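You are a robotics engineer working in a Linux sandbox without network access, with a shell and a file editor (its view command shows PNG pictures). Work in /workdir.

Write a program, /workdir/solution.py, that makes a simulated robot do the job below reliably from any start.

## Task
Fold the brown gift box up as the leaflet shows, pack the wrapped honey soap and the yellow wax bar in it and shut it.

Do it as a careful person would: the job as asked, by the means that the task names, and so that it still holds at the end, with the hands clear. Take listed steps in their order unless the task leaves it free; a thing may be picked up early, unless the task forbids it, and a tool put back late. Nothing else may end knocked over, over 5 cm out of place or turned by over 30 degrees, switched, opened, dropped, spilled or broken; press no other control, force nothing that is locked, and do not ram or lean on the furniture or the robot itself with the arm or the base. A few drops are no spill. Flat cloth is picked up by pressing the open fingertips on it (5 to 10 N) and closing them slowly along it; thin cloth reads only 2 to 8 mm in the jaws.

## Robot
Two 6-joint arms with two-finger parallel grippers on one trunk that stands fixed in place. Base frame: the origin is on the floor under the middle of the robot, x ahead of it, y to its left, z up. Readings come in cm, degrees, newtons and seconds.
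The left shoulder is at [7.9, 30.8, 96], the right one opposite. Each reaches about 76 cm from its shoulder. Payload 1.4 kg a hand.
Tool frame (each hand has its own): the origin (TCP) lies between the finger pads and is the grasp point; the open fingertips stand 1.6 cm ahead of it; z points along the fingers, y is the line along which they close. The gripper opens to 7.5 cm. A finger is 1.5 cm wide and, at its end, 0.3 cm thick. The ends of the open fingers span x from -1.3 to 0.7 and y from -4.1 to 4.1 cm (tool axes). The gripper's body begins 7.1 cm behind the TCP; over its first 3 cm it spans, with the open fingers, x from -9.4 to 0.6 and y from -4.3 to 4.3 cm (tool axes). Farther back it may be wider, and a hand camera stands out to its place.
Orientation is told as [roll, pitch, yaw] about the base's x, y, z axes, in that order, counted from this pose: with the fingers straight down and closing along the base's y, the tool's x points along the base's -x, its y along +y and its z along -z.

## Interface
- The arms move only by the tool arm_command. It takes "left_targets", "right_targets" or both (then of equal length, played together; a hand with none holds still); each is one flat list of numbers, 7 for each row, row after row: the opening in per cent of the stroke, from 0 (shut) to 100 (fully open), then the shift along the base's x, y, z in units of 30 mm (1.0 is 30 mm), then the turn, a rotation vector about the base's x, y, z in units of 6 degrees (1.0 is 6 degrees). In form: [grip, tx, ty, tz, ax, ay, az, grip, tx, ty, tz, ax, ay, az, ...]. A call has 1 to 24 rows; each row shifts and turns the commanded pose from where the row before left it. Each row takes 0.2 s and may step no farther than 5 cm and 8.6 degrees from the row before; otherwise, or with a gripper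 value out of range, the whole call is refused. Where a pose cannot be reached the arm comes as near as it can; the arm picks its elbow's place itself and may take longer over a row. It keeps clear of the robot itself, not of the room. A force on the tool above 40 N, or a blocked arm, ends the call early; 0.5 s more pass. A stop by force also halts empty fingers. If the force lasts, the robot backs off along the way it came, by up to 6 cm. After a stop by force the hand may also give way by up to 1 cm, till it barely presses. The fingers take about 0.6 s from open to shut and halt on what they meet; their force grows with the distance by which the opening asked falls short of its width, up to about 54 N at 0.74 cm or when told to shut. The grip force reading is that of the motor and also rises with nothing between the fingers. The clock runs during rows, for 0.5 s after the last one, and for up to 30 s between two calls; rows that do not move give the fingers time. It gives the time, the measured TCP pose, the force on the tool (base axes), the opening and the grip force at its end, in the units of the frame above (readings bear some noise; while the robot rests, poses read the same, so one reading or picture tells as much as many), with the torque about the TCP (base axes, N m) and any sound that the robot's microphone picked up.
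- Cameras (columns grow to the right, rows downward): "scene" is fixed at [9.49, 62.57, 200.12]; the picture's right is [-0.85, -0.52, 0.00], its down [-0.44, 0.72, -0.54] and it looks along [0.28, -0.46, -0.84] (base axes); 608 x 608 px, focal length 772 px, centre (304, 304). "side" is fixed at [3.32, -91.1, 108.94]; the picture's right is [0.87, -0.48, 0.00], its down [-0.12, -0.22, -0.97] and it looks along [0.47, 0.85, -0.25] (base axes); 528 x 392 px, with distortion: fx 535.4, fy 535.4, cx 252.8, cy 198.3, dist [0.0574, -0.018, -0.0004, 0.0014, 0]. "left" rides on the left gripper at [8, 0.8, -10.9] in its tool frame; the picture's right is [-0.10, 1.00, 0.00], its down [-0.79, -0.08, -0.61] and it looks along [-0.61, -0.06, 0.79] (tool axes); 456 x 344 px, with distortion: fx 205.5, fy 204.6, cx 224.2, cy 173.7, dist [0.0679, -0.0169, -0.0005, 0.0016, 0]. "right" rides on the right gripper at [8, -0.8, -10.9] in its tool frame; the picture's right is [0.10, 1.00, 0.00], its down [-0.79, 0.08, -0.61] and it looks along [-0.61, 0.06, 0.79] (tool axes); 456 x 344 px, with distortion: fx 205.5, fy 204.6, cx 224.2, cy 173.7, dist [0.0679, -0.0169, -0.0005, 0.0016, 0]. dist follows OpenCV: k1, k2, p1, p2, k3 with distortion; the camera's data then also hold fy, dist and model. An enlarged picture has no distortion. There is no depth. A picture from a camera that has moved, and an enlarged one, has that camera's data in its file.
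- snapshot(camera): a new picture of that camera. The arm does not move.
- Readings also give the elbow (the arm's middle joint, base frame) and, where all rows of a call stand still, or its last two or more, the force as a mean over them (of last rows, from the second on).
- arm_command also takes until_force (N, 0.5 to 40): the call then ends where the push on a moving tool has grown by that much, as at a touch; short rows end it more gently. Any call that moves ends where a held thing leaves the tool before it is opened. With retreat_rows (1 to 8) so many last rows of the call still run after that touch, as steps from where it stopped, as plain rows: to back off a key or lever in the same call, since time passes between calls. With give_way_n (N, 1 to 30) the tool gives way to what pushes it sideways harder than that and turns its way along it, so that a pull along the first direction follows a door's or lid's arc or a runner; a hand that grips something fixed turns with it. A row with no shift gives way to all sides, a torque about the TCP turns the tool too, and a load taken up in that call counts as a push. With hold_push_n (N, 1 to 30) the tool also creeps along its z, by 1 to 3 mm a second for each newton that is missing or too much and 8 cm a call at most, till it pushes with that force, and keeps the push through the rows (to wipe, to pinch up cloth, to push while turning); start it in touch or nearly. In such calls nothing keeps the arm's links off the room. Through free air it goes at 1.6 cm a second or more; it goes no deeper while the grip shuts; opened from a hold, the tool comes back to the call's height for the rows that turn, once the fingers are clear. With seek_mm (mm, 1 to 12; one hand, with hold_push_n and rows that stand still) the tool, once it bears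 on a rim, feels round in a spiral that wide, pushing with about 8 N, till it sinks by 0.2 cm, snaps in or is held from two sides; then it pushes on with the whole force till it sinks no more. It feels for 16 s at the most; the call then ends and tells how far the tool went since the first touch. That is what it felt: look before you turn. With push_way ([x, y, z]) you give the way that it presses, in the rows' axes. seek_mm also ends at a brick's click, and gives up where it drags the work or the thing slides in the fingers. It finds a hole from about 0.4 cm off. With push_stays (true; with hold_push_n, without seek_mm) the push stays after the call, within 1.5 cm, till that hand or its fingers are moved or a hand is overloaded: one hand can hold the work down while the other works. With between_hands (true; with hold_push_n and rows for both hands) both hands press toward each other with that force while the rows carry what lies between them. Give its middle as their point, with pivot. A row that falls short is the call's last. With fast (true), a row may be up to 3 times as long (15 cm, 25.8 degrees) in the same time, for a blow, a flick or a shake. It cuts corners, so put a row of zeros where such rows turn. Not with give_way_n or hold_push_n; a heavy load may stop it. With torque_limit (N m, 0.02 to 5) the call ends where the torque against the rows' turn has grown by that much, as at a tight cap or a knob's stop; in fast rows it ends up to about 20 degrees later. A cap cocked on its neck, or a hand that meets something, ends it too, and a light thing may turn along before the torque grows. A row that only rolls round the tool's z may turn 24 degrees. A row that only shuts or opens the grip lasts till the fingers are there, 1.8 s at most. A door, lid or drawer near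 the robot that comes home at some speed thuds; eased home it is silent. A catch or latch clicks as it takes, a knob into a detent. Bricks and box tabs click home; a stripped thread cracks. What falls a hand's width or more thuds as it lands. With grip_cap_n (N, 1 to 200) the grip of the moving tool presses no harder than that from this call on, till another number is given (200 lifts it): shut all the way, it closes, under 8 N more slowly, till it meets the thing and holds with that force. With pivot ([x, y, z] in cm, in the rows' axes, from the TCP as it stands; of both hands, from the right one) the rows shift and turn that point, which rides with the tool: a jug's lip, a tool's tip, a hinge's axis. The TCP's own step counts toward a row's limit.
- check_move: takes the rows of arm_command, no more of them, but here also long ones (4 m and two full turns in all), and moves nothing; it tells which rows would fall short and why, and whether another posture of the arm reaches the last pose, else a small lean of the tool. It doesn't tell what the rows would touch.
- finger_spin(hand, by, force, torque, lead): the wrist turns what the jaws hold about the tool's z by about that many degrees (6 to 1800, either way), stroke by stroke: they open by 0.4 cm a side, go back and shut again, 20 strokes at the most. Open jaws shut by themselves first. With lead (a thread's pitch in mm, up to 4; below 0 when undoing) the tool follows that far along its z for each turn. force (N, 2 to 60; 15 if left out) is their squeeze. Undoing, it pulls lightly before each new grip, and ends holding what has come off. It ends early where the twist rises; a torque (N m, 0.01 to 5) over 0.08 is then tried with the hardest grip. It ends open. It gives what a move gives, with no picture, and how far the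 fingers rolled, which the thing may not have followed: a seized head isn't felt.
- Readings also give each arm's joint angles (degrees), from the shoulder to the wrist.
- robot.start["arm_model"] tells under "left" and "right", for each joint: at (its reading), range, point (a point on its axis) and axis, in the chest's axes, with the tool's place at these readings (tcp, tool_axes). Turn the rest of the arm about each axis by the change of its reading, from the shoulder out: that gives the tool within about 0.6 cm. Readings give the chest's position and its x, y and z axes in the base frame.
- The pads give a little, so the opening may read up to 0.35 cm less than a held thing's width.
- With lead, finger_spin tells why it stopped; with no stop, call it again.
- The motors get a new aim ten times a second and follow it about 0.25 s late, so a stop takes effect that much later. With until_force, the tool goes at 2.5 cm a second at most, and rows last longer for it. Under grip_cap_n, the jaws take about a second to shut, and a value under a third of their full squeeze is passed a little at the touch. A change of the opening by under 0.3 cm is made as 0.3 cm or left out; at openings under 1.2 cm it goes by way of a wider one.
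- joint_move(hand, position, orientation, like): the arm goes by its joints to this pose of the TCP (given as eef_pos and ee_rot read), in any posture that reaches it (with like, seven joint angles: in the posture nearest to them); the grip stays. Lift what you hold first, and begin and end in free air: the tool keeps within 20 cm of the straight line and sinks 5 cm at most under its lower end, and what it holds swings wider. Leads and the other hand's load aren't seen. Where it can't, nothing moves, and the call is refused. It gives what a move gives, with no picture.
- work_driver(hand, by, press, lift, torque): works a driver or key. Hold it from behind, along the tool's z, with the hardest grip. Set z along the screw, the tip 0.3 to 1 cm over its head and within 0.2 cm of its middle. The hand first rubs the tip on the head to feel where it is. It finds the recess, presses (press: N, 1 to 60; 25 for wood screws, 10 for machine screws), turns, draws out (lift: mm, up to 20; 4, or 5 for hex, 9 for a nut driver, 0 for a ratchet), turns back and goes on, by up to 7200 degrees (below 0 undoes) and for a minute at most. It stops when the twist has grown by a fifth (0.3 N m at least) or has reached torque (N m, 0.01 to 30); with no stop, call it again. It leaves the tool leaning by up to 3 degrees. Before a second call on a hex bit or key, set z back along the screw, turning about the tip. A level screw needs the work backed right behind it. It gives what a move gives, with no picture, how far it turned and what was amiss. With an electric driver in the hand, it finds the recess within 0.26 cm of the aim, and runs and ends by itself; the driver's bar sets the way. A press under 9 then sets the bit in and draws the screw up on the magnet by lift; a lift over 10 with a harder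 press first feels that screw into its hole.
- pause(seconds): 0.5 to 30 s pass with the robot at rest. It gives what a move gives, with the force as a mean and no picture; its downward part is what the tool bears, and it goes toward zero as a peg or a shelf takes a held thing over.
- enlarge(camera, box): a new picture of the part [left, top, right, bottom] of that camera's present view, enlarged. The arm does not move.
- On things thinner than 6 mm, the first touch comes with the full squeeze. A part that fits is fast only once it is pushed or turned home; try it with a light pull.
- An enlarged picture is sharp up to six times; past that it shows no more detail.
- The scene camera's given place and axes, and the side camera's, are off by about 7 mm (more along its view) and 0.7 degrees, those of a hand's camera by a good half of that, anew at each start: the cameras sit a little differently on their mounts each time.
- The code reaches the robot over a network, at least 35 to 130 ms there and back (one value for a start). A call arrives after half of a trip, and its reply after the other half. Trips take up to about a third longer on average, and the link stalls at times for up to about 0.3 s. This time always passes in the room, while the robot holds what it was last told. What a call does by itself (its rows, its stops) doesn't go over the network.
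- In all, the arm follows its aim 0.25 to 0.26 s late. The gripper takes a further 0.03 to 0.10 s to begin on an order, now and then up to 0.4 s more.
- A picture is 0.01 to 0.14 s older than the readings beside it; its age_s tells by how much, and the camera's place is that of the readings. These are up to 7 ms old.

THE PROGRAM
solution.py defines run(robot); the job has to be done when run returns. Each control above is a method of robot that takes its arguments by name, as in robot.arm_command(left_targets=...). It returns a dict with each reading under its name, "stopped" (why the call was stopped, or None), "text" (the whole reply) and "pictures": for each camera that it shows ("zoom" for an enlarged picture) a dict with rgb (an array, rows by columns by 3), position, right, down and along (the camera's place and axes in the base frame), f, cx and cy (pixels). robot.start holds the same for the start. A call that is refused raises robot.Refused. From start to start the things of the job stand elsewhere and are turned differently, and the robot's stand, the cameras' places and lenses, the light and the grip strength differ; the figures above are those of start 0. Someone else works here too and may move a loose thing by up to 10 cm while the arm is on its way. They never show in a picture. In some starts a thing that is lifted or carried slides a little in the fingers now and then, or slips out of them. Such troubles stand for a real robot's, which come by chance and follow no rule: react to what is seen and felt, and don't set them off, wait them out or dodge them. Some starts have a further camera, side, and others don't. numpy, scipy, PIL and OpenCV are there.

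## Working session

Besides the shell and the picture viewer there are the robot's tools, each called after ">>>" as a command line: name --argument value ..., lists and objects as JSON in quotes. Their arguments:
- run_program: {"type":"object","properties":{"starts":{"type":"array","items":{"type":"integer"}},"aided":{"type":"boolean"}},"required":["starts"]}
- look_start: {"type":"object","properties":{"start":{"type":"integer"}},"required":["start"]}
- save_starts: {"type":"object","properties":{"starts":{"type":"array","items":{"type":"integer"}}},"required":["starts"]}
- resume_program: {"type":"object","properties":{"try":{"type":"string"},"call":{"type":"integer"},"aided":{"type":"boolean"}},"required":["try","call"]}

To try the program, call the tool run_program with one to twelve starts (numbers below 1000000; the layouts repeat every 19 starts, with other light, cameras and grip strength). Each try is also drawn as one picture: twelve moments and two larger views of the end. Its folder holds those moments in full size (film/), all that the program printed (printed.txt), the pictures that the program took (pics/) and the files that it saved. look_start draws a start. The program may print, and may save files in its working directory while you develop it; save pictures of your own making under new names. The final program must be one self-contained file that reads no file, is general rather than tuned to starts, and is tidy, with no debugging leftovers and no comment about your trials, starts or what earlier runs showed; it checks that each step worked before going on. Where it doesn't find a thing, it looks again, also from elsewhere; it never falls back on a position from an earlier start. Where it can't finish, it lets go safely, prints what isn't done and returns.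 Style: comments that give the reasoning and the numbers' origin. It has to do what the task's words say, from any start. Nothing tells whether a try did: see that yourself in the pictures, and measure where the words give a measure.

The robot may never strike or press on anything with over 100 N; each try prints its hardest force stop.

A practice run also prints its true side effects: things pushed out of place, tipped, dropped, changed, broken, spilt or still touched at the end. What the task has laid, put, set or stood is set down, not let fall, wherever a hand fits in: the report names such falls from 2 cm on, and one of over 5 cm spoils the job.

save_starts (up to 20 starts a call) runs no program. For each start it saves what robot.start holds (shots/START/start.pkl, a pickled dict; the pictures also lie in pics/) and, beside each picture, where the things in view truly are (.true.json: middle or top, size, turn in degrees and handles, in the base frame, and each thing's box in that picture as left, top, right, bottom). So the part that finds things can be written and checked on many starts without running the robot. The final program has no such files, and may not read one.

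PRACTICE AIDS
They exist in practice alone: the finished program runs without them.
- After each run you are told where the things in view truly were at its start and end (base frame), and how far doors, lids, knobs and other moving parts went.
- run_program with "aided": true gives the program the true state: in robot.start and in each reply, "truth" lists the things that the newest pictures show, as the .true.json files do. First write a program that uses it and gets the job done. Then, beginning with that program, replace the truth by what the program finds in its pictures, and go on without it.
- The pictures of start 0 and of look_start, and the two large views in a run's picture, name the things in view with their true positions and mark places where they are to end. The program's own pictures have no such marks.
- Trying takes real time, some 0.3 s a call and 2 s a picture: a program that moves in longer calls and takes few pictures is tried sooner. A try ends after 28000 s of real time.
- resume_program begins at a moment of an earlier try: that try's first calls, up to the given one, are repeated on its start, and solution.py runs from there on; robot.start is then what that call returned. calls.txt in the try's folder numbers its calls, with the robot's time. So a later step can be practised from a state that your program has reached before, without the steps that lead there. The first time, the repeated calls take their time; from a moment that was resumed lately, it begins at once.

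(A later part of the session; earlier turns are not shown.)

```bash
cd /workdir && cat fin/30_arm.py
```

```text
# ======================================================================================
# The arms. Their readings are off by up to 1.5 cm and 6 degrees and their joints are soft,
# so every move is planned in true poses and turned into commands through a model.
# ======================================================================================

TIP = np.array([0.05, 0, 1.6])      # the shut fingers' end, in the tool frame
OPEN = 7.5                          # the jaws' widest gap

# Degrees per N m: the give of the motors' position loops (80 and 10 N m/rad), which the
# readings show, and that of the gears behind them, which they don't.
MOTOR_GIVE = np.degrees(1 / np.array([80, 80, 80, 10, 10, 10]))
GEAR_GIVE = np.array([0.095, 0.095, 0.095, 0.33, 0.33, 0.33])
FRICTION_LAG = np.array([0.06, 0.25, 0.12, 0.12, 0.2, 0.08])     # degrees that a joint trails

# An arm's 22 unknown errors and their spread: the joints' zeros, the mount of the arm and
# that of its camera (a shift and a turn each), and the sag of joints 2 to 5 per N m of
# their load. PLAY is what is left over at each joint from one pose to the next.
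ARM_ERRORS = np.r_[np.zeros(18), 0.03, 0.04, 0.3, 0.35]
ARM_SPREAD = np.r_[1.5, 1.5, 1.5, 2, 2.5, 2.5, 0.6, 0.6, 0.6, 1.2, 1.2, 0.5,
                   0.6, 0.4, 0.4, 0.6, 0.6, 0.6, 0.05, 0.05, 0.1, 0.15]
PLAY = np.array([0.15, 0.12, 0.15, 0.25, 0.25, 0.25])

# One waypoint: the tool's true pose, the jaws' gap, the force to push with and the point of
# the tool that pushes. What is left out stays as it was.
To = namedtuple("To", "pose gap force point", defaults=(None,) * 4)
# One row: the same, with the joints, the way each last moved, how far beyond them the motors
# are aimed, and the pose that is commanded for that.
Aim = namedtuple("Aim", "pose gap force point joints way lead command")


class Trouble(Exception):
    """A step did not go as planned."""


def tool_at(place, rotation, point=TIP):
    """The pose that puts a point of the tool at a place."""
    return pose(rotation, place - rotation @ point)


def block(xs, ys, zs):
    return np.array([(x, y, z) for x in xs for y in ys for z in zs], float)


def hand_parts(gap):
    """The hand as convex parts, with a margin: two fins, the body, the camera's stick."""
    fins = [np.r_[block((-0.8, 1), (s * (gap / 2 - 0.25), s * (gap / 2 + 0.5)), (1.9,)),
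                  block((-7.3, 1), (s * (gap / 2 - 0.25), s * (gap / 2 + 2.4)), (-5.4, -7.6))]
            for s in (-1, 1)]
    return fins + [block((-9.9, 1), (-4.8, 4.8), (-5.4, -11)),
                   block((0, 10.5), (-2.5, 2.5), (-9.5, -14))]


class Arm:
    def __init__(self, start, name):
        self.name, self.side = name, 1 if name == "left" else -1
        model, chest = start["arm_model"][name], np.array(start["chest position"])
        self.used = [0, 1, 3, 4, 5, 6]      # the third of the seven readings is no joint
        self.zero, self.limits, points, directions = (
            np.array(model[key], float)[self.used] for key in ("at", "range", "point", "axis"))
        self.points, self.directions = points + chest, unit(directions)
        self.tool = squared_up(model["tool_axes"], np.array(model["tcp"]) + chest)
        self.camera = inverse(self.read_pose(start)) @ camera_pose(start["pictures"][name])
        self.errors = ARM_ERRORS.copy()
        self.aim = Aim(None, OPEN, ZERO, TIP, None, None, None, None)
        self.halt(start)
        self.stopped = False    # since a stop, the commanded pose is known only roughly
        self.trail = []         # the poses through which a bar in the jaws has come

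    def read_pose(self, reading):
        turn = Rotation.from_euler("xyz", reading[self.name + "_ee_rot"], degrees=True)
        return pose(turn.as_matrix() @ DOWN, reading[self.name + "_eef_pos"])

    def read_joints(self, reading):
        return np.array(reading[self.name + "_joint angles"])[self.used]

    def recount(self, reading):
        """In free air the command lies just the friction's lag beyond the reading."""
        self.aim = self.aim._replace(command=self.chain(self.read_joints(reading) + self.aim.lead)[0])

    def notice_slack(self, reading):
        """The force is read from the motors. If it is gone though the command should lie far beyond
        the tool, the robot has dropped that command and counts on from where it stands."""
        here = self.read_pose(reading)
        if (norm(self.aim.force) > 10 and norm(reading[self.name + "_contact_force"]) < 4
                and norm(difference(self.aim.command, here)[:3]) > 2):
            log("SLACK", self.name, reading["stopped"])  #DEV
            self.aim, self.stopped = self.aim._replace(command=here), True

    def halt(self, reading):
        """After a stop the robot counts on from where it stands."""
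        self.aim = self.aim._replace(force=ZERO, point=TIP)
        self.aim = self.aim._replace(pose=self.true_pose(reading), joints=self.read_joints(reading),
                                     way=np.zeros(6), lead=np.zeros(6), command=self.read_pose(reading))
        self.bias = np.zeros(6)

    def chain(self, joints):
        """The tool's pose as the robot reckons it, and each joint's place and axis."""
        m, points, directions = np.eye(4), [], []
        for point, direction, turn in zip(self.points, self.directions, joints - self.zero):
            points.append(apply(m, point))
            directions.append(m[:3, :3] @ direction)
            m = m @ about(point, direction, turn)
        return m @ self.tool, np.array(points), np.array(directions)

    def jacobian(self, joints, point=ZERO):
        tool, points, directions = self.chain(joints)
        return np.r_[np.radians(np.cross(directions, apply(tool, point) - points)).T, directions.T]

    def torques(self, joints, force, point):
        return np.degrees(force @ self.jacobian(joints, point)[:3]) / 100

    def model(self, joints, errors):
        """The tool's true pose at these joint readings, with nothing pushing on it."""
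        tool, points, directions = self.chain(joints)
        # Rough masses (kg) of the links; the fitted sag takes up their error.
        centres = np.r_[(points[1:3] + points[2:4]) / 2, points[4:], [apply(tool, (-4.4, 0, -9))]]
        masses = np.triu(np.ones((4, 5))) * (1.4, 1, 0.45, 0.4, 0.7)
        levers = masses @ centres - masses.sum(axis=1)[:, None] * points[1:5]
        load = 0.098 * (levers[:, 0] * directions[1:5, 1] - levers[:, 1] * directions[1:5, 0])
        tool = self.chain(joints + errors[:6] + np.r_[0, errors[18:] * load, 0])[0]
        middle = pose(position=(35, 0, 80))
        return nudged(middle, errors[6:12]) @ inverse(middle) @ tool

    def locator(self, reading):
        """The tool's true pose at this reading, as a function of the arm's errors."""
        joints = self.read_joints(reading)
        rounding = inverse(self.chain(joints)[0]) @ self.read_pose(reading)
        joints = joints - GEAR_GIVE * self.torques(joints, self.aim.force, self.aim.point)
        return lambda errors: self.model(joints, errors) @ rounding

    def true_pose(self, reading):
        return self.locator(reading)(self.errors)

    def solve(self, goal, joints, point=TIP):
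        """Joints that bring the tool to a true pose, and by how much they miss (cm, degrees).
        At a joint's limit the turn gives way, not the point."""
        low, high = self.limits[:, 0] + 2, self.limits[:, 1] - 2
        weight = np.array([1, 1, 1, 0.02, 0.02, 0.02])
        for _ in range(25):
            now = self.model(joints, self.errors)
            miss = np.r_[apply(goal, point) - apply(now, point), difference(goal, now)[3:]]
            if np.abs(miss).max() < 0.03:
                break
            slope = self.jacobian(joints, point) * weight[:, None]
            for _ in range(3):
                step = np.linalg.solve(slope.T @ slope + 1e-6 * np.eye(6), slope.T @ (miss * weight))
                blocked = ((joints <= low) & (step < 0)) | ((joints >= high) & (step > 0))
                if not blocked.any():
                    break
                slope[:, blocked] = 0
            if np.abs(step).max() < 0.01:
                break
            joints = np.clip(joints + step * min(1, 15 / np.abs(step).max()), low, high)
        return joints, norm(miss[:3]), norm(miss[3:])

    def reaches(self, poses, lean=1):
        """The joints at each pose of a path, or None if one of them is out of reach."""
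        joints, path = np.array([-20 * self.side, 30, 80, 40, 80, -20 * self.side]), []
        for goal in poses:
            joints, miss, turn = self.solve(goal, joints)
            if miss > 0.1 or turn > lean:
                return None
            path.append(joints)
        return path

    def plan(self, waypoints, step, turn, slack):
        """Rows through the waypoints, which may be missed by slack cm. A force is made by
        aiming as far beyond the pose as the joints give under it."""
        rows, last = [], self.aim
        for to in waypoints:
            to = to if isinstance(to, To) else To(to)
            goal, gap, force, point = (old if new is None else new for new, old in zip(to, last))
            span = difference(goal, last.pose)
            count = int(max(norm(span[:3]) / step, norm(span[3:]) / turn,
                            norm(force - last.force) / 3) + 0.999) or 1
            first = last
            for share in np.arange(1, count + 1) / count:
                now, push = nudged(first.pose, share * span), first.force + share * (force - first.force)
                joints, miss, lean = self.solve(now, last.joints, point)
                if miss > slack or lean > 40:
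                    raise Trouble(f"the {self.name} hand cannot reach {np.round(now[:3, 3])}")
                way = np.clip(last.way + (joints - last.joints) / 0.3, -1, 1)
                lead = (self.bias + way * FRICTION_LAG
                        + (MOTOR_GIVE + GEAR_GIVE) * self.torques(joints, push, point))
                last = Aim(self.model(joints, self.errors) if max(miss, lean) > 0.1 else now,
                           first.gap + share * (gap - first.gap), push, point, joints, way, lead,
                           self.chain(np.clip(joints + lead, *self.limits.T))[0])
                rows.append(last)
        return rows


class Hands:
    """Moves both arms and keeps the newest readings."""

    def __init__(self, robot):
        self.robot, self.reading, self.clicks = robot, robot.start, 0
        self.left, self.right = self.arms = Arm(robot.start, "left"), Arm(robot.start, "right")

    def other(self, arm):
        return self.right if arm is self.left else self.left

    def call(self, control, **arguments):
        reply = getattr(self.robot, control)(**arguments)
        dev_call(self, control, reply)  #DEV
        if "left_eef_pos" in reply:
            self.reading = reply
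        self.clicks += sum(line.count("click") for line in re.findall(r"heard:.*", reply["text"]))
        return reply

    def where(self, arm):
        return arm.true_pose(self.reading)

    def gap(self, arm):
        return self.reading[arm.name + "_gripper_width"]

    def wait(self, seconds):
        self.call("pause", seconds=seconds)

    @staticmethod
    def row(gap, change):
        return [float(np.clip(100 * gap / OPEN, 0, 100)), *map(float, change / (3, 3, 3, 6, 6, 6))]

    def move(self, arm, *waypoints, beside=(), step=3.0, turn=7.5, slack=0.5, **options):
        """Move an arm through waypoints, at most step cm and turn degrees a row; the other
        arm goes through the waypoints beside at the same time."""
        plans = {arm: arm.plan(waypoints, step, turn, slack)}
        if beside:
            plans[self.other(arm)] = self.other(arm).plan(beside, step, turn, slack)
        count = max(map(len, plans.values()))
        plans = {a: rows + rows[-1:] * (count - len(rows)) for a, rows in plans.items()}
        at, hitches = 0, 0
        while at < count:
            targets, sent = {a.name + "_targets": [] for a in plans}, []
            before = [a.aim for a in self.arms]
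            while at < count and len(sent) < 24:
                changes = {a: difference(rows[at].command, a.aim.command) for a, rows in plans.items()}
                parts = 1 + int(max(max(norm(c[:3]) / 4.8, norm(c[3:]) / 8.4) for c in changes.values()))
                for a, change in changes.items():
                    a.aim = plans[a][at]._replace(command=nudged(a.aim.command, change / parts))
                    targets[a.name + "_targets"] += self.row(a.aim.gap, change / parts)
                sent.append((at, {a: a.aim for a in plans}))
                at += parts == 1
            try:
                reply = self.call("arm_command", **targets, **options)
            except self.robot.Refused as refusal:
                self.left.aim, self.right.aim = before
                raise Trouble(f"the move was refused: {refusal}")
            for a in self.arms:
                a.notice_slack(reply)
            short = re.search(r"out of reach.*?row (\d+).*short by ([\d.]+) cm", reply["text"])
            if not (reply["stopped"] or short):
                continue
            # Card that touches both fingers counts as held, and ends the call when it slides
            # off them. That is no trouble, as it is with a bar.
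            slid = not arm.trail and "left the tool" in reply["text"] and re.search(r"in row (\d+)", reply["text"])
            hitches += 1
            self.left.stopped = self.right.stopped = True
            if hitches > 8 or (reply["stopped"] and not slid):
                for a in self.arms:
                    a.halt(reply)
                raise Trouble(f"the move was stopped: {reply['stopped'] or 'out of reach'}")
            # The call ended in that row, and the robot counts on from where it has got to.
            at, aims = sent[min(int((slid or short).group(1)), len(sent)) - 1]
            at += not slid
            for a in self.arms:
                a.aim = aims.get(a, a.aim)
                if slid:
                    plans.setdefault(a, [a.aim] * count)
                    a.aim = a.aim._replace(command=a.read_pose(reply))
                elif f"{a.name} hand out of reach" in reply["text"]:
                    a.recount(reply)
            if not slid and float(short.group(2)) > slack + 1:
                raise Trouble("the hands are in each other's way or too near the robot")

    def grip(self, arm, gap, force=200):
        """Open or shut the jaws, wait till they rest, and tell their gap."""
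        for _ in range(3):
            before = self.gap(arm)
            self.move(arm, To(gap=gap), grip_cap_n=force)
            if abs(self.gap(arm) - before) < 0.1 or abs(self.gap(arm) - gap) < 0.15:
                break
        return self.gap(arm)

    def lag(self, arm):
        """From where the pushing point is to where it should be."""
        return apply(arm.aim.pose, arm.aim.point) - apply(self.where(arm), arm.aim.point)

    def steer(self, arm, gain):
        """Make the next rows allow for a share of what the arm now lags behind."""
        miss = difference(arm.aim.pose, self.where(arm))
        arm.bias = arm.bias + gain * np.linalg.solve(arm.jacobian(arm.aim.joints), miss)

    def settle(self, arm, rounds=1):
        """In free air, take out the few millimetres by which friction stops the arm short."""
        for _ in range(rounds):
            if norm(self.lag(arm)) > 0.08:
                self.steer(arm, 1)
                self.move(arm, To())

    def push_along(self, arm, waypoints, each=2, step=0.6, gain=0.7):
        """Move against the card's resistance, correcting the lag on the way."""
        for i in range(0, len(waypoints), each):
            self.move(arm, *waypoints[i:i + each], step=step)
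            dev_lag(self, arm)  #DEV
            self.steer(arm, gain)

    def travel(self, arm, *waypoints, step=3.0):
        """Move through free air: corrections that were made elsewhere no longer hold."""
        arm.bias = np.zeros(6)
        self.move(arm, *waypoints, step=step, slack=6)

    def can_follow(self, arm, poses, lean=1):
        """Are these poses in reach one after the other, and clear of the robot itself?"""
        path = arm.reaches(poses, lean)
        if path is None:
            return False
        rows, last = [], arm.aim.command
        for joints in path:
            command = arm.chain(joints)[0]
            rows += self.row(arm.aim.gap, difference(command, last))
            last = command
        return "short" not in self.call("check_move", **{arm.name + "_targets": rows})["text"]
```

```bash
cd /workdir && cat fin/50_survey.py fin/55_arrange.py
```

```text
# ======================================================================================
# The survey: measure the arms' errors on the flat blank and map the table.
# ======================================================================================

# Poses of the left hand, mirrored for the right: the fingertips' x, y and height, the lean
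# toward its own side, the lean back toward the robot, and the fins' turn from straight ahead
# toward the middle. They differ enough in every joint to tell the errors apart.
ASIDE = (34, 36, 19, 25, 0, 25)
SURVEY = ((34, 14, 17, 10, 10, 45), (36, 5, 14, 20, 0, 0), (33, 3, 12, 5, -5, -40),
          (42, 0, 13, 12, 30, 0), (41, 10, 12, 50, 5, -10), (38, 18, 11, 64, 0, 5),
          (34, 16, 13, 35, 0, 60), (32, 10, 14, 15, 10, 95), (44, 18, 15, 25, 30, 30),
          (33, 36, 17, 0, 0, 70), (45, 32, 19, 5, 25, 0))
# From these the hand sees its own side of the table and stays clear of a box that stands up.
SIDE_VIEWS = ((27, 34, 19, 0, -15, 0), (42, 36, 19, 0, 15, 0), (36, 24, 19, 15, 0, 10),
              (30, 28, 19, 0, 0, 90))


def leaning(arm, side=0, back=0, turn=0):
    return rot(X, -arm.side * side) @ rot(Y, -back) @ rot(Z, -arm.side * turn) @ DOWN


def hand_pose(arm, x, y, height, *lean):
    return tool_at(np.array([x, arm.side * y, TABLE + height]), leaning(arm, *lean))


def park(hands, *arms):
    """Out of the scene camera's way, with the hand's camera on the middle of the table."""
    for arm in arms:
        hands.travel(arm, To(hand_pose(arm, *ASIDE), OPEN, ZERO, TIP))
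        # Friction leaves the hand up to 0.7 cm short; more than that is an error in the count.
        if norm(hands.lag(arm)) > (0.3 if arm.stopped else 0.9):
            log("recount", arm.name, arm.stopped, hands.lag(arm))  #DEV
            arm.recount(hands.reading)
        arm.stopped = False


def survey(hands, eyes, moved):
    """Find the flat blank, calibrate on it, and return the pictures that were taken."""
    pictures, eyes.blocked = [], set()
    park(hands, *hands.arms)
    for arm in hands.arms:
        pictures.append(eyes.shoot("scene", np.array([45, 0, TABLE]), 60))
        own = []
        for place in SURVEY:
            hands.travel(arm, hand_pose(arm, *place))
            own.append(eyes.shoot(arm.name))
        used = 0
        for picture in pictures[-1:] + own:
            if eyes.absorb([picture], moved):
                moved, used = 0.01, used + 1
        if used < 6:
            raise Trouble("the flat blank was not found")
        eyes.measure_fingertips(arm, own)
        pictures += own
        park(hands, arm)
    pictures.append(eyes.shoot("scene"))
    if not eyes.absorb(pictures[-1:], moved):       # the hands' cameras will have to do
        eyes.blocked = {"scene"}
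    eyes.relocate(pictures)
    return [picture for picture in pictures if picture.camera not in eyes.blocked]


# ======================================================================================
# Arranging the table. The hands lean well only from their own sides, so the blank is
# folded in two places: first with its lid to one side, then turned with its lid far.
# ======================================================================================

FLAT_RIM = RIM_POINT[::4] * (1, 1, 0)
BASE_RIM = RIM_POINT[np.abs(RIM_POINT[:, 1]) < 5.6][::3] * (1, 1, 0)    # with both walls up
# Spots to press on: the middles of the larger panels.
PRESS_SPOTS = np.array([(u * s, v, CARD) for s in (1, -1) for u, v in (
    (5, -8.5), (5, 0), (5, 8.5), (4.5, 17), (4, 25), (11.3, -8.3), (11.3, 8.3), (10.8, 17.5),
    (12.5, 0), (19, 0))])
PACKING_LEANS = (33, 30, 36, 26)    # at which the hand fits between the front wall and the lid


def route(table, start, goal, rim, middle=ZERO):
    """Poses from start to goal that keep a rim off the leaflet, and what that way costs.
    The way may bulge to any side."""
    turn, a, b = wrap(yaw_of(goal) - yaw_of(start)), apply(start, middle), apply(goal, middle)
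    shares = np.linspace(0, 1, 2 + int(norm(b - a) / 1.2 + abs(turn) / 4))
    straight = np.array([shifted(about(a, Z, s * turn), s * (b - a)) @ start for s in shares])
    rims, bow = np.array([apply(m, rim) for m in straight]), sin(180 * shares)[:, None]

    def cost(bulge):
        room = table.room(rims + (bow * bulge)[:, None]).min(axis=1)
        inside = table.inside(a + shares[:, None] * (b - a) + bow * bulge)
        return (np.mean(np.maximum(1.5 - room, 0) ** 2) * 10 + np.mean(np.maximum(7 - inside, 0) ** 2)
                + 0.1 * norm(bulge))

    bulge = min(block((-5, -2.5, 0, 3), (-6, -3, 0, 3, 6), (0,)), key=cost)
    return [shifted(m, k * bulge) for m, k in zip(straight, bow)], cost(bulge)


def choose_places(table, box):
    """Where to fold the walls, and where to do the rest: the poses that suit the arms best,
    with the floor on the table and room behind the box."""
    def second_cost(x):
        room = table.room(block((x + 6,), (-12, -6, 0, 6, 12), (0,))).min()
        return abs(x - 38) + 2 * max(0, 11 - room) + 3 * max(0, 8 - table.inside(x * X))

    second = on_table(min(np.arange(35, 40.1, 0.5), key=second_cost), 0, -90)

    def first_cost(place):
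        return (0.3 * abs(place[0, 3] - 33) + max(0, 8 - table.inside(place[:3, 3]))
                + 0.04 * abs(wrap(yaw_of(place) - yaw_of(box)))
                + route(table, box, place, FLAT_RIM, CENTROID)[1]
                + route(table, place, second, BASE_RIM)[1])

    return min((on_table(x, 0, yaw) for x in (31.5, 33, 34.5) for yaw in (5, 175)), key=first_cost), second


def pointing(arm, place):
    """The shut fingertip at a place. The farther that is, the more the hand has to lean; close to
    the robot it leans the other way, which keeps its camera off the stand."""
    away, close = (place - arm.points[1]) * (1, 1, 0), np.interp(place[0], (19, 26), (1, 0))
    bearing = np.degrees(np.arctan2(away[1], away[0])) * (1 - close)
    lean = np.interp(norm(away), (25, 40, 50, 60, 68), (0, 8, 20, 34, 43)) - 28 * close
    return tool_at(place, rot(Z, bearing) @ rot(Y, -lean) @ rot(Z, -0.55 * bearing) @ DOWN)


def drag(hands, tracks):
    """Press a fingertip of each given arm on something and move it along its track. The pads
    grip (friction 1) better than things do on the cloth (0.7)."""
    paths = {arm: [pointing(arm, place) for place in track] for arm, track in tracks.items()}

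    def all_move(waypoints, step):
        first, *second = (waypoints(arm, path) for arm, path in paths.items())
        hands.move(next(iter(paths)), *first, beside=sum(second, []), step=step)

    def pulling(arm, path):
        return [To(m, force=6 * (0.7 * way - Z)) for m, way in zip(path[1:], unit(np.diff(tracks[arm], axis=0)))]

    for arm in paths:
        arm.bias = np.zeros(6)
    all_move(lambda arm, path: [To(shifted(path[0], 7 * Z), 0, ZERO, TIP)], 3)
    all_move(lambda arm, path: [shifted(path[0], Z)], 2)
    all_move(lambda arm, path: [path[0], To(force=-6 * Z)], 0.4)
    all_move(pulling, 3)
    # Lift from where the fingers are, not from where they were aimed, or they drag on.
    all_move(lambda arm, path: [To(hands.where(arm), force=-6 * Z), To(force=ZERO),
                                shifted(hands.where(arm), Z), shifted(hands.where(arm), 9 * Z)], 3)


def plan_stroke(job, way):
    """Two fingertip tracks, far apart, that carry the blank along as much of a way as can be."""
    hands, table = job.hands, job.table
    tracks = np.stack([apply(m, PRESS_SPOTS) for m in way], axis=1)
    # The fingers creep over the card by up to a third of their way, and must not leave it.
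    crept = np.stack([apply(inverse(m), apply(m, PRESS_SPOTS) * 4 / 3 - tracks[:, 0] / 3) for m in way], axis=1)
    usable = on_blank(crept) & (table.inside(tracks) > 2.5) & (table.room(tracks) > 11) & (tracks[..., 0] > 26)
    left, right = (usable & (norm(tracks[..., :2] - arm.points[1, :2]) < 58)
                   & (arm.side * tracks[..., 1] > -9) for arm in hands.arms)
    apart = tracks[:, None, :, 1] - tracks[None, :, :, 1]
    counts = np.cumprod(left[:, None] & right[None] & (apart > 19), axis=2)[..., :14].sum(axis=2)
    merit = counts + 0.2 * np.minimum(norm(tracks[:, None, 0] - tracks[None, :, 0]), 32)
    for best in np.argsort(-merit, axis=None)[:25]:
        pair = np.unravel_index(best, merit.shape)
        count = counts[pair]
        stroke = {arm: tracks[i, :count] for arm, i in zip(hands.arms, pair)}
        if count > 1 and all(arm.reaches([pointing(arm, p) for p in track[::-3]] + [pointing(arm, track[0])])
                             for arm, track in stroke.items()):
            return stroke, way[count - 1]
    raise Trouble("the hands find no hold on the blank")


def place_blank(job, goal, leeway=1):
    hands, eyes = job.hands, job.eyes
    for leeway in leeway + np.maximum(np.arange(12) - 5, 0) / 5:     # less strict after many strokes
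        miss = difference(goal, eyes.box)
        if norm(miss[:3]) < 1.2 * leeway and abs(miss[5]) < 4 * leeway:
            return
        stroke, end = plan_stroke(job, route(job.table, eyes.box, goal, FLAT_RIM, CENTROID)[0])
        log("stroke", *[t[i][:2] for t in stroke.values() for i in (0, -1)], "to", end[:2, 3], yaw_of(end))  #DEV
        drag(hands, stroke)
        eyes.expect(end)
        eyes.look(moved=3)
    raise Trouble("the blank does not follow the fingers")


def grasp_on(bar, flip, lean):
    """The hand's pose in a bar's frame: across its width, the fingertips 0.75 over its bottom."""
    return tool_at((0.75 - bar.size[2] / 2) * Z, rot(Z, flip) @ rot(Y, -lean) @ DOWN)


def nearer_arm(hands, bar):
    return hands.left if bar.pose[1, 3] > 0 else hands.right


def footprint(bar, place):
    """The first two coordinates of the bar's four corners."""
    return apply(place, block((-1, 1), (-1, 1), (0,)) * bar.size / 2)[:, :2]


def in_box(job, bar):
    middle = apply(inverse(job.eyes.box), bar.pose[:3, 3])
    return bool(job.locked) and (np.abs(middle[:2]) < (SIDE, WALL)).all()


def plan_grasp(job, bar, leans, onward):
    """A grasp that is in reach, even if the bar should lie a little nearer to the robot than it
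    was seen, as are the poses to which onward(grasp) carries the bar."""
    arm, nearer = nearer_arm(job.hands, bar), shifted(bar.pose, -1.3 * X)
    for flip in sorted((0, 180), key=lambda flip: abs(wrap(yaw_of(bar.pose) + flip))):
        for lean in leans if abs(wrap(yaw_of(bar.pose) + flip)) < 100 else ():
            grasp = grasp_on(bar, flip, lean)
            poses = [m @ grasp for m in [shifted(nearer, 7 * Z), nearer, bar.pose] + onward(grasp)]
            body = apply(poses[2], hand_parts(OPEN)[2])
            if job.table.room(body).min() > -2 and job.hands.can_follow(arm, poses):
                return grasp
    return None


def peer_into_box(job, arm):
    """Pictures, among them one of the box's whole floor. For that the hand has to be turned,
    which it does beside the box, where its fins clear the lid."""
    x, y = job.eyes.box[0, 3] - 4.5, arm.side * job.eyes.box[1, 3]
    beside = hand_pose(arm, x, y + 27, 15, 8, 10, 85)
    job.hands.travel(arm, To(beside, OPEN), hand_pose(arm, x, y + 9, 12, 8, 10, 85))
    job.eyes.glance()
    job.hands.travel(arm, beside)
    park(job.hands, arm)
    return job.eyes.pictures


def look_for(job, bar, within=15):
    """Find a bar from where the hands are, else from a few other places at their own sides."""
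    hands, eyes = job.hands, job.eyes
    arm = nearer_arm(hands, bar) if bar.pose is not None else hands.left
    if bar.find([eyes.shoot(arm.name)], eyes.shape, within):
        return
    park(hands, *hands.arms)
    pictures = [eyes.shoot("scene", np.array([45, 0, TABLE]), 60)]
    for arm in (arm, hands.other(arm)):
        for place in SIDE_VIEWS:
            if bar.find(pictures, eyes.shape):
                return park(hands, *hands.arms)
            hands.travel(arm, hand_pose(arm, *place))
            pictures.append(eyes.shoot(arm.name))
        park(hands, arm)
        if job.locked:
            pictures += peer_into_box(job, arm)
    if not bar.find(pictures, eyes.shape):
        raise Trouble(f"the {bar.name} was not found")


def hover_over(hands, arm, tool, gap):
    """Go to 7 cm over a pose, in an arch."""
    hover = shifted(tool, 7 * Z)
    arch = min(8, norm(difference(hover, arm.aim.pose)[:2]) / 2)
    hands.travel(arm, To(blend(arm.aim.pose, shifted(hover, arch * Z), 0.7), gap, ZERO, TIP), hover)


def pick_up(job, bar, leans, onward, gap=OPEN):
    """Grip a bar where it lies. Returns the arm and the grasp, or None if none is in reach."""
    hands = job.hands
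    for _ in range(4):
        arm, before = nearer_arm(hands, bar), bar.pose
        grasp = plan_grasp(job, bar, leans, onward)
        if grasp is None:
            return None
        # Someone may move the bar meanwhile, so look again from right above it. In the box
        # it can't be seen well from there, but it can't have gone far either.
        hover_over(hands, arm, bar.pose @ grasp, gap)
        if not in_box(job, bar):
            look_for(job, bar)
        if bar.pose[:3, 0] @ before[:3, 0] < 0:
            bar.pose = bar.pose @ pose(rot(Z, 180))
        moved = difference(bar.pose, before)
        if norm(moved[:3]) > 1.5 or norm(moved[3:]) > 12:
            continue
        hover_over(hands, arm, bar.pose @ grasp, gap)       # glare may have made it look from elsewhere
        hands.move(arm, shifted(bar.pose @ grasp, 2.5 * Z), step=1.5)
        hands.settle(arm)
        hands.move(arm, bar.pose @ grasp, step=0.8)
        hands.settle(arm)
        if abs(hands.grip(arm, 0, 20) - bar.size[1]) < 0.6:
            arm.trail = [arm.aim.pose]
            return arm, grasp
        let_loose(hands, arm, gap)
        if in_box(job, bar):
            break
        look_for(job, bar)
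    raise Trouble(f"the {bar.name} could not be gripped")


def carry(job, arm, bar, grasp, places, step):
    """Take the bar in the jaws through these places."""
    for place in places:
        job.hands.move(arm, place @ grasp, step=step)
        if job.hands.gap(arm) < bar.size[1] - 0.6:
            raise Trouble(f"the {bar.name} slipped out")
        arm.trail.append(arm.aim.pose)
        bar.pose = place
    job.hands.settle(arm)


def let_loose(hands, arm, gap):
    arm.trail = []
    hands.grip(arm, min(gap, OPEN))
    hands.travel(arm, shifted(arm.aim.pose, 7 * Z), step=1.5)


def in_the_way(job, bar):
    """Does the bar lie where the card or the hands will come low over the table?"""
    zone = block(np.arange(22, 56), np.arange(-33, 34), (TABLE,))
    return bar.distance(zone).min() < 1 or bar.distance(job.swept).min() < 2.5


def spare_places(job, bar):
    """Places at the bar's side of the table that are out of the way, the handiest first."""
    side, trial = nearer_arm(job.hands, bar).side, copy(bar)
    others = np.array([b.pose[:3, 3] for b in job.bars if b is not bar])
    spots = block(np.arange(30, 58, 2), side * np.arange(24, 50, 1.5), (TABLE,))
    for spot in sorted(spots, key=lambda spot: norm(spot - (40, side * 39, TABLE))):
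        trial.pose = bar.lying(*spot[:2], 0)
        if (job.table.inside(spot) > 5 and job.table.room(spot) > 13 and norm(others - spot).min() > 12
                and not in_the_way(job, trial)):
            yield trial.pose


def draw_aside(job, bar):
    """Where a bar can't be gripped, draw it toward the hand's side with a fingertip on its top."""
    hands, arm = job.hands, nearer_arm(job.hands, bar)
    if bar.pose[0, 3] < 22:     # the stand hides it, except from a hand that looks along its foot
        hands.travel(arm, To(hand_pose(arm, 27, arm.side * bar.pose[1, 3] + 2, 12, 0, -15, 90), OPEN))
        look_for(job, bar)
        park(hands, arm)
    top, along = apply(bar.pose, bar.size * Z / 2), bar.pose[:3, 0] * np.sign(bar.pose[0, 0])
    if top[0] < 18:             # the robot lets no fingertip come nearer than x = 17
        top += (bar.size[0] / 2 - 1.8) * along
        top[0] = max(top[0], 17.3)
    pull = unit((np.array([42, 32 * arm.side, 0]) - top) * (1, 1, 0))
    drag(hands, {arm: top + np.arange(0, 10, 1.2)[:, None] * pull})
    bar.pose = shifted(bar.pose, 8 * pull)
    look_for(job, bar)
    park(hands, arm)


def set_aside(job, bar):
    """Carry a bar, a centimetre over the table, to where it is out of the way and lies straight."""
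    hands = job.hands
    place = next(spare_places(job, bar), None)
    if place is None:
        raise Trouble(f"there is no room for the {bar.name}")

    def onward(grasp):
        goal = place @ pose(rot(Z, 0 if grasp[1, 1] > 0 else 180))
        return [shifted(blend(bar.pose, goal, share), Z) for share in np.linspace(0, 1, 5)] + [goal]

    held = pick_up(job, bar, (12, 0, 24, 32), onward)
    if not held:
        return draw_aside(job, bar)
    arm, grasp = held
    *over, goal = onward(grasp)
    carry(job, arm, bar, grasp, over, 2)
    carry(job, arm, bar, grasp, [goal], 0.4)
    let_loose(hands, arm, bar.size[1] + 1.6)
    look_for(job, bar)
    park(hands, arm)


def arrange(job):
    """Find everything, set the bars aside and bring the blank to its first place."""
    hands, eyes = job.hands, job.eyes
    eyes.floor = []
    pictures = survey(hands, eyes, moved=30)
    job.table = Table(pictures, eyes.shape)
    eyes.ignore_floor(job.table.near_edge)
    job.bars = both_bars(job.table)
    for bar in job.bars:
        if not bar.find(pictures, eyes.shape):
            look_for(job, bar)
    first, job.place = choose_places(job.table, eyes.box)
    job.first_place = first
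    log("places", first[:2, 3], yaw_of(first), job.place[:2, 3])  #DEV
    job.swept = np.concatenate(
        [apply(m, FLAT_RIM) for m in route(job.table, eyes.box, first, FLAT_RIM, CENTROID)[0]]
        + [apply(m, BASE_RIM) for m in route(job.table, first, job.place, BASE_RIM)[0]])
    for bar in job.bars:
        for _ in range(4):
            if not in_the_way(job, bar) and plan_grasp(job, bar, PACKING_LEANS, lambda grasp: []) is not None:
                break
            set_aside(job, bar)
    eyes.look(moved=1)
    place_blank(job, first)
    # The fine work is done here, so this is where the arms should be known best.
    survey(hands, eyes, moved=0.3)
    place_blank(job, first)
    eyes.begin_folding()
```

```bash
cd /workdir && cat fin/40_vision.py
```

```text
# ======================================================================================
# Seeing. The card is found by laying its model's outline onto the edges in pictures.
# ======================================================================================

# Colour is taken as (log R/G, log R/B), which hardly changes with the light's strength.
# Against the green cloth the card reads (0.34, 0.44), the pale wall and the leaflet about
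# (0.2, 0.2), the soap's wrapper (0.3, 0.6) and the wax (0.5, 1.3).
CARD_TINT = np.array([0.34, 0.44])

Outline = namedtuple("Outline", "panel point out free")


class Picture:
    """An undistorted picture, where it was taken from, and what its pixels look like."""

    def __init__(self, camera, data, locate, errors):
        self.camera, self.f, self.centre = camera, data["f"], np.array([data["cx"], data["cy"]])
        self.locate, self.eye, self.slope = locate, locate(errors), None
        self.rgb, self.truth, self.n = data["rgb"], data.get("truth"), DEV.n  #DEV
        # A little blur and a floor of 6 grey levels keep the grain out of dark parts.
        logs = np.log(cv2.GaussianBlur(data["rgb"].astype(np.float32), (0, 0), 0.7) + 6)
        self.tint = logs[..., :1] - logs[..., 1:]
        self.light, self.glare = logs[..., 1], logs[..., 0] > np.log(248)
        # In glare the wax and the soap's wrapper both fade to cream: log G/B is 0.26 or more
        # for these, and less than 0.2 for white paper.
        self.cream = np.where(self.glare, ramp(logs[..., 1] - logs[..., 2], 0.23, 0.04), -1)
        self.clear = np.ones(self.light.shape, np.uint8)    # 0 where the robot is in the way

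    def cloth_tint(self):
        """The cloth's colour. Cloth and card fill most of the table before the robot, so look
        for two common colours that differ as these two do."""
        spots = block(np.arange(24, 60), np.arange(-40, 40), (TABLE,))
        spots = spots[(self.sample(self.clear, spots) > 0.99) & (self.sample(self.light, spots) > 4)]
        tints = np.stack([self.sample(self.tint[..., i], spots) for i in (0, 1)], axis=1)

        def near(red):
            return tints[np.abs(tints[:, 0] - red) < 0.06]

        red = max(np.arange(-0.6, 0.2, 0.02),
                  key=lambda r: len(near(r)) ** 0.5 + 0.8 * len(near(r + CARD_TINT[0])) ** 0.5)
        return np.median(np.r_[near(red), near(red + CARD_TINT[0]) - CARD_TINT], axis=0)

    def balance(self, cloth):
        """Take out the camera's colour cast; card is then > 0, anything else < 0."""
        self.tint = self.tint - cloth.astype(np.float32)
        # Where red is at the top of its range, it is truly higher. Cloth is never that bright.
        self.tint += (self.glare * np.maximum(0.3 - self.tint[..., 0], 0))[..., None]
        self.card = ramp(self.tint, (0.17, 0.3), 0.1).min(axis=2)

    def pixels(self, points):
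        local = (points - self.eye[:3, 3]) @ self.eye[:3, :3]
        return self.centre - 0.5 + self.f * local[..., :2] / np.maximum(local[..., 2:], 0.01)

    def sample(self, image, points):
        """The image's values where it shows these points; 0 outside the picture."""
        pixels = self.pixels(points)
        return map_coordinates(image, [pixels[..., 1], pixels[..., 0]], order=1, output=float)

    def hide(self, points):
        """Mark a convex part of the robot as in the way."""
        points = points[(points - self.eye[:3, 3]) @ self.eye[:3, 2] > 1]
        if len(points) > 2:
            cv2.fillConvexPoly(self.clear, cv2.convexHull(self.pixels(points).astype(np.int32)), 0)

    def outline(self, frames, whole=False):
        """The card's visible contour: free (nothing of it behind) or in front of itself."""
        eye, rotations = self.eye[:3, 3], frames[RIM_PANEL, :3, :3]
        point = np.einsum("nij,nj->ni", rotations, RIM_POINT) + frames[RIM_PANEL, :3, 3]
        outward, face = np.einsum("nij,nj->ni", rotations, RIM_OUT), rotations[:, :, 2]
        along, ray = np.cross(face, outward), point - eye
        out = unit(np.cross(ray, along))
        out *= np.sign((out * outward).sum(axis=1))[:, None]
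        # Of the cut edge's two sides, the one that lies farther out makes the contour.
        point = point + face * CARD / 2 * np.sign((out * face).sum(axis=1))[:, None]
        keep = (whole | (self.sample(self.clear, point) > 0.99)) & (norm(np.cross(unit(ray), along)) > 0.3)
        ray, past = ray[keep], (point + 0.25 * out)[keep] - eye
        hidden_by = (1 - first_hit(frames, eye, ray)) * norm(ray)
        behind = first_hit(frames, eye, past)
        # Card beyond a crease lies in much the same plane; that makes no contour.
        drop = ((np.minimum(behind, 9)[:, None] * past - ray) * face[keep]).sum(axis=1)
        free = np.isinf(behind)
        seen = (hidden_by < 0.4) & (free | (((behind - 1) * norm(ray) > 1.2) & (np.abs(drop) > 0.5)))
        keep[keep] = seen
        return Outline(RIM_PANEL[keep], point[keep], out[keep], free[seen])

    def crossings(self, outline, reach):
        """How far out of each contour point the nearest fitting edge lies (inf: none)."""
        step = max(0.05, reach / 25)
        wide = max(1, round(0.2 / step))
        count = int(reach / step) + wide + 1
        offsets = np.arange(-count, count + 1) * step
        points = outline.point[:, None] + offsets[:, None] * outline.out[:, None]
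        card, light, clear = (self.sample(image, points)
                              for image in (self.card, self.light, self.clear))

        def beside(values, by):
            return values[:, wide + by:values.shape[1] - wide - 1 + by]

        # A free edge is where card colour ends.
        inner, outer = beside(card, 0), beside(card, 1)
        ends = ((inner > 0) & (outer <= 0) & (beside(card, -wide) > 0)
                & (beside(card, wide + 1) < -0.3))
        # Card before card shows only as a step in brightness, of 15 % at least.
        jump = np.abs(beside(light, wide) - beside(light, 1 - wide))
        steps = ((jump > 0.15) & (jump >= np.roll(jump, 1, axis=1))
                 & (jump > np.roll(jump, -1, axis=1)) & (beside(card, wide + 1) > 0))
        free = outline.free[:, None]
        where = offsets[wide:-wide - 1] + step * np.where(
            free, inner / np.maximum(inner - outer, 1e-6), 0.5)
        found = np.where(free, ends, steps) & (beside(clear, -wide) * beside(clear, wide + 1) > 0.99)
        where = np.where(found, where, np.inf)
        return where[np.arange(len(where)), np.abs(where).argmin(axis=1)]

    def agreement(self, shape):
        """For each contour point: its panel, whether it is free, whether an edge is there, and
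        whether it is lit. Under half the cloth's brightness, card and its shadow look alike."""
        outline = self.outline(panel_frames(shape))
        return (outline.panel, outline.free, np.abs(self.crossings(outline, 0.35)) < 0.35,
                self.sample(self.light, outline.point) > np.log(68))

    def equations(self, shape, reach, ignored):
        """Misses between model and picture (cm), their weights, and how they change with the
        shape and with a nudge of the camera."""
        frames = panel_frames(shape)
        outline = self.outline(frames)
        miss = self.crossings(outline, reach)
        found = np.isfinite(miss) & ~ignored[outline.panel]
        point, out = outline.point[found], outline.out[found]

        def turning(centre):
            return np.radians(np.cross(point - centre, out))

        by_fold = np.stack([turning(apply(frame, panel.point)) @ (frame[:3, :3] @ panel.axis)
                            for frame, panel in zip(frames, PANELS.values())], axis=1)
        by_shape = np.c_[out[:, :2], turning(np.r_[shape[:2], 0])[:, 2],
                         by_fold * CARRIED_BY[outline.panel[found]]]
        by_camera = -np.c_[out, turning(self.eye[:3, 3])]
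        return miss[found], np.where(outline.free[found], 1, 0.3), by_shape, by_camera


def slopes(function, at):
    """How a vector changes with each of its function's arguments."""
    return np.stack([(function(at + step) - function(at)) / 0.01 for step in 0.01 * np.eye(len(at))],
                    axis=1)


def slide_outline(pictures, shape, reach, turn, step):
    """The shape, shifted and turned on a grid to where its outline best parts card from cloth."""
    shifts = block(*[np.arange(-reach, reach + 0.1, step)] * 2, (0,))
    turns = np.arange(-turn, turn + 0.1, 3 * step)
    scores, middle = np.zeros((len(turns), len(shifts))), np.r_[shape[:2], 0]
    for picture in pictures:
        outline = picture.outline(panel_frames(shape), whole=True)
        point, out = (a[outline.free][::3] for a in (outline.point, outline.out))
        for score, deg in zip(scores, turns):
            inner, outer = (picture.sample(picture.card * picture.clear, shifts[:, None]
                                           + apply(about(middle, Z, deg), point + by * out))
                            for by in (-0.7 * step, 0.7 * step))
            score += (inner - outer).sum(axis=1)
    i, j = np.unravel_index(scores.argmax(), scores.shape)
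    return np.r_[shape[:2] + shifts[j, :2], shape[2] + turns[i], shape[3:]]


class Eyes:
    """A Kalman filter over the card's shape and the errors of both arms and the scene camera.
    While the card lies flat it is the target on which all of these are measured."""

    SHAPE = slice(0, 20)
    ERRORS = {"scene": slice(20, 26), "left": slice(26, 48), "right": slice(48, 70)}
    NO_PANEL = np.zeros(len(PANELS), bool)

    def __init__(self, hands):
        self.hands, self.cloth, self.sway = hands, {}, 0
        self.calibrating, self.floor, self.pictures = True, [], []
        self.blocked = set()        # cameras that don't see the table
        self.cameras = hands.robot.start["pictures"]
        # The blank lies flat somewhere within the arms' reach.
        self.mean = np.r_[42, np.zeros(25), ARM_ERRORS, ARM_ERRORS]
        self.covariance = np.diag(np.r_[30, 30, 180, [0.05] * 17, [0.8] * 6, ARM_SPREAD, ARM_SPREAD] ** 2)

    @property
    def shape(self):
        return self.mean[self.SHAPE]

    @property
    def box(self):
        return on_table(*self.mean[:3])

    def angle(self, name):
        return self.mean[3 + INDEX[name]]

    def expect(self, box):
        self.mean[:3] = box[0, 3], box[1, 3], yaw_of(box)

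    def expect_angles(self, angles):
        for name, angle in angles.items():
            self.mean[3 + INDEX[name]] = angle

    def lock(self, angles):
        """These creases can move no more."""
        self.expect_angles(angles)
        for name in angles:
            i = 3 + INDEX[name]
            self.covariance[i] = self.covariance[:, i] = self.sway[i - 3] = 0
            self.covariance[i, i] = 0.01

    def ignore_floor(self, edge):
        """The wooden floor before the table's near edge has the card's colour."""
        self.floor = [block(edge - np.arange(0, 60, 3), np.arange(-90, 91, 3), (TABLE,))]

    def robot_parts(self, camera):
        """Convex parts that cover the robot as far as it can stand in this camera's view."""
        cube = block(*[(-4, 4)] * 3)
        parts = [block((-15, 14), (-50, 50), (84, 91))] if camera == "scene" else []
        for arm in self.hands.arms:
            tool, hand = self.hands.where(arm), hand_parts(self.hands.gap(arm))
            if arm.name == camera:
                parts += [apply(tool, part) for part in hand[:3]]
                continue
            # From the shoulder to the hand, by way of the motor that sticks out at the wrist.
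            _, points, directions = arm.chain(arm.read_joints(self.hands.reading))
            bones = np.r_[points[1:5], [points[4] + s * directions[4] for s in (-4, 4, 0)],
                          [apply(tool, (-4.4, 0, -11))]]
            parts += [apply(tool, part) for part in hand]
            parts += [np.r_[a + cube, b + cube] for a, b in zip(bones, bones[1:])]
        return parts

    def shoot(self, camera, middle=None, half=30):
        """Take a picture; the scene camera is zoomed to half cm around a middle. Enlarged
        pictures come without distortion, so the hands' cameras are 'enlarged' in full."""
        known = self.cameras[camera]
        size = np.array(known["rgb"].shape[1::-1])
        if camera == "scene":
            middle = apply(self.box, (0, 4, 4)) if middle is None else middle
            local = apply(inverse(camera_pose(known)), middle)
            centre = np.array([known["cx"], known["cy"]]) + known["f"] * local[:2] / local[2]
            radius = min(half * known["f"] / local[2], size.min() / 2)
            corner = np.clip(centre - radius, 0, size - 2 * radius)
            frame = np.r_[corner, corner + 2 * radius]

            def locate(errors):
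                return nudged(camera_pose(known), errors)
        else:
            arm, frame = getattr(self.hands, camera), np.r_[0, 0, size]
            tool = arm.locator(self.hands.reading)

            def locate(errors):
                return tool(errors) @ nudged(arm.camera, errors[12:18])

        reply = self.hands.call("enlarge", camera=camera, box=[int(n) for n in frame])
        reply["pictures"]["zoom"]["truth"] = reply.get("truth")  #DEV
        picture = Picture(camera, reply["pictures"]["zoom"], locate, self.mean[self.ERRORS[camera]])
        for part in self.robot_parts(camera) + self.floor:
            picture.hide(part)
        if camera not in self.cloth:
            self.cloth[camera] = picture.cloth_tint()
        picture.balance(self.cloth[camera])
        picture.clear *= camera not in self.blocked
        return picture

    def accept(self, mean, covariance):
        self.mean, self.covariance = mean, covariance
        for arm in self.hands.arms:
            arm.errors = mean[self.ERRORS[arm.name]]
            arm.aim = arm.aim._replace(pose=arm.model(arm.aim.joints, arm.errors))

    def relocate(self, pictures):
        """Place pictures as well as the cameras are known now."""
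        for picture in pictures:
            picture.eye = picture.locate(self.mean[self.ERRORS[picture.camera]])

    def fit(self, pictures, guess, reaches, covariance, ignored=NO_PANEL):
        """The filter's update, begun from a guess; each round looks for edges less far (cm).
        Each picture also gets six unknowns of its own for the joints' play."""
        count = len(self.mean)
        prior = np.r_[self.mean, np.zeros(6 * len(pictures))]
        play = np.concatenate([PLAY / (20 if p.camera == "scene" else 1) for p in pictures])
        known = np.diag(np.r_[np.zeros(count), play ** -2])
        known[:count, :count] = np.linalg.inv(covariance)
        state = np.r_[guess, prior[count:]]
        links = []
        for i, picture in enumerate(pictures):
            columns = self.ERRORS[picture.camera]
            link = np.zeros((columns.stop - columns.start, len(state)))
            link[:, columns], link[:6, count + 6 * i:count + 6 * i + 6] = np.eye(len(link)), np.eye(6)
            links.append(link)
            if picture.slope is None:
                picture.slope = slopes(lambda e: difference(picture.locate(e), picture.eye), link @ state)
        for reach in reaches:
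            rows = []
            for picture, link in zip(pictures, links):
                picture.eye = picture.locate(link @ state)
                miss, weight, by_shape, by_camera = picture.equations(state[self.SHAPE], reach, ignored)
                slope = by_camera @ picture.slope @ link
                slope[:, self.SHAPE] = by_shape
                rows.append((miss, weight, slope))
            miss, weight, slope = map(np.concatenate, zip(*rows))
            step = np.zeros(len(state))
            for _ in range(4):      # weigh down the edges that belong to something else
                trust = weight / (1 + ((slope @ step - miss) / (0.35 * reach)) ** 2) ** 2
                trust /= (0.1 + 0.3 * reach) ** 2
                information = known + slope.T @ (slope * trust[:, None])
                step = np.linalg.solve(information, slope.T @ (trust * miss) + known @ (prior - state))
            state = state + step
        for picture, link in zip(pictures, links):
            picture.eye = picture.locate(link @ state)
        return state[:count], np.linalg.inv(information)[:count, :count]

    @staticmethod
    def merit(pictures, shape, ignored=NO_PANEL):
        """Contour points that lie on edges count for a shape, the others against it."""
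        panel, free, found, _ = map(np.concatenate, zip(*(p.agreement(shape) for p in pictures)))
        return np.sum(np.where(free, 1, 0.5) * (found - 0.45) * ~ignored[panel])

    def scan(self, pictures, shape, folds):
        """Try each crease through its range, leaving out the panels that hang on later ones."""
        loose = [INDEX[name] for name in folds]
        for name, (low, high) in folds.items():
            index = loose.pop(0)
            later = CARRIED_BY[:, loose].any(axis=1)
            # Steps that move the farthest edge by about half a centimetre.
            angles = np.arange(low, high + 1, {"back": 1.5, "floor": 1.5, "lid": 2}.get(name, 4))
            trials = np.tile(shape, (len(angles), 1))
            trials[:, 3 + index] = angles
            shape = max(trials, key=lambda trial: self.merit(pictures, trial, later))
        return shape

    def absorb(self, pictures, moved=0.5, folds=None):
        """Update the card's shape from pictures, after it may have moved by about so many cm
        and the creases in folds may have gone to any angle within their (low, high).
        Tells whether the model fits them; if not, nothing is changed."""
        folds = folds or {}
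        loose = [INDEX[name] for name in folds]
        ignored = CARRIED_BY[:, loose].any(axis=1)
        fits = []
        for search in (None, (12, 36, 1.5), (27, 180, 3))[2 * (moved > 20):]:
            start, slack = self.mean.copy(), np.zeros(len(self.mean))
            slack[:3] = np.array([1, 1, 3]) * (search[0] if search else moved)
            slack[self.SHAPE][3:] = self.sway
            slack[self.SHAPE][3:][loose] = 40
            covariance = self.covariance + np.diag(slack ** 2)
            for name, (low, high) in folds.items():
                start[3 + INDEX[name]] = np.clip(self.angle(name), low, high)
            if search:
                self.relocate(pictures)
                start[self.SHAPE] = slide_outline(pictures, start[self.SHAPE], *search)
            reaches = (3.5, 3, 2.5, 2, 1.5, 1, 0.7)[0 if search or self.calibrating or moved > 1 else 3:]
            placed = self.fit(pictures, start, reaches, covariance, ignored)[0]
            placed[self.SHAPE] = self.scan(pictures, placed[self.SHAPE], folds)
            # Two guesses at the creases: as the scan has them, and as they were expected.
            for guess, first in [(placed, ())] + [(start, reaches)] * bool(folds):
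                mean, spread = self.fit(pictures, guess, first + (1, 0.7, 0.5, 0.35, 0.3), covariance)
                shape = mean[self.SHAPE]
                _, free, found, lit = map(np.concatenate, zip(*(p.agreement(shape) for p in pictures)))
                fits.append((self.merit(pictures, shape), found[free & (found | lit)], mean, spread,
                             [p.eye for p in pictures]))
            _, found, mean, covariance, eyes = max(fits, key=lambda fit: fit[0])
            for picture, eye in zip(pictures, eyes):
                picture.eye = eye
            dev_fit(self, pictures, mean, covariance, found, folds)  #DEV
            if len(found) < 50:     # too little of the card is in view to tell
                return False
            if found.mean() > 0.8:  # a right fit has some 90 % of the free contour on edges
                break
        if found.mean() > 0.6:
            self.accept(mean, covariance)
        return found.mean() > 0.6

    def glance(self, moved=0.5, folds=None):
        """Measure the card anew from where the hands are, if enough of it is to be seen."""
        self.pictures = [self.shoot(camera) for camera in ("left", "right", "scene")]
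        return self.absorb(self.pictures, moved, folds)

    def look(self, moved=0.5, folds=None):
        if not self.glance(moved, folds):
            raise Trouble("the box is not to be seen as expected")

    def measure_fingertips(self, arm, pictures):
        """Tie a hand's camera to its open fingertips. They are what stays dark in all of its
        pictures; their ends lie at x = 0.6, y = +-3.9, z = 1.55 in the tool frame."""
        view = pictures[0]
        light = np.percentile([p.light for p in pictures], 70, axis=0)
        columns = self.ERRORS[arm.name]

        def expected(errors):
            local = apply(inverse(nudged(arm.camera, errors[12:18])), block((0.6,), (-3.9, 3.9), (1.55,)))
            return (view.centre - 0.5 + view.f * local[:, :2] / local[:, 2:]).ravel()

        seen = []
        for x, y in expected(self.mean[columns]).reshape(2, 2).astype(int):
            window = light[y - 14:y + 22, x - 14:x + 15]
            dark = window < np.log(np.exp([np.percentile(window, 5), np.median(window[:5])]).mean())
            top = np.argmax(dark.sum(axis=1) >= 2)
            seen += [x - 14 + np.nonzero(dark[top:top + 4])[1].mean(), y - 14 + top - 0.5]
        slope = np.zeros((4, len(self.mean)))
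        slope[:, columns] = slopes(expected, self.mean[columns])
        miss = seen - expected(self.mean[columns])
        spread = np.linalg.inv(slope @ self.covariance @ slope.T + 0.7 ** 2 * np.eye(4))   # 0.7 px of error
        log("tips", arm.name, miss, miss @ spread @ miss)  #DEV
        if miss @ spread @ miss < 25:
            gain = self.covariance @ slope.T @ spread
            self.accept(self.mean + gain @ miss, self.covariance - gain @ slope @ self.covariance)

    def begin_folding(self):
        """A folded box is a worse target than the flat blank: keep the errors as they are now,
        and let creases sway by a few degrees from one look to the next."""
        self.covariance = np.diag(np.r_[np.ones(20), np.full(50, 1e-6)])
        self.calibrating, self.sway = False, np.r_[0.3, np.full(len(PANELS) - 1, 4.0)]
```

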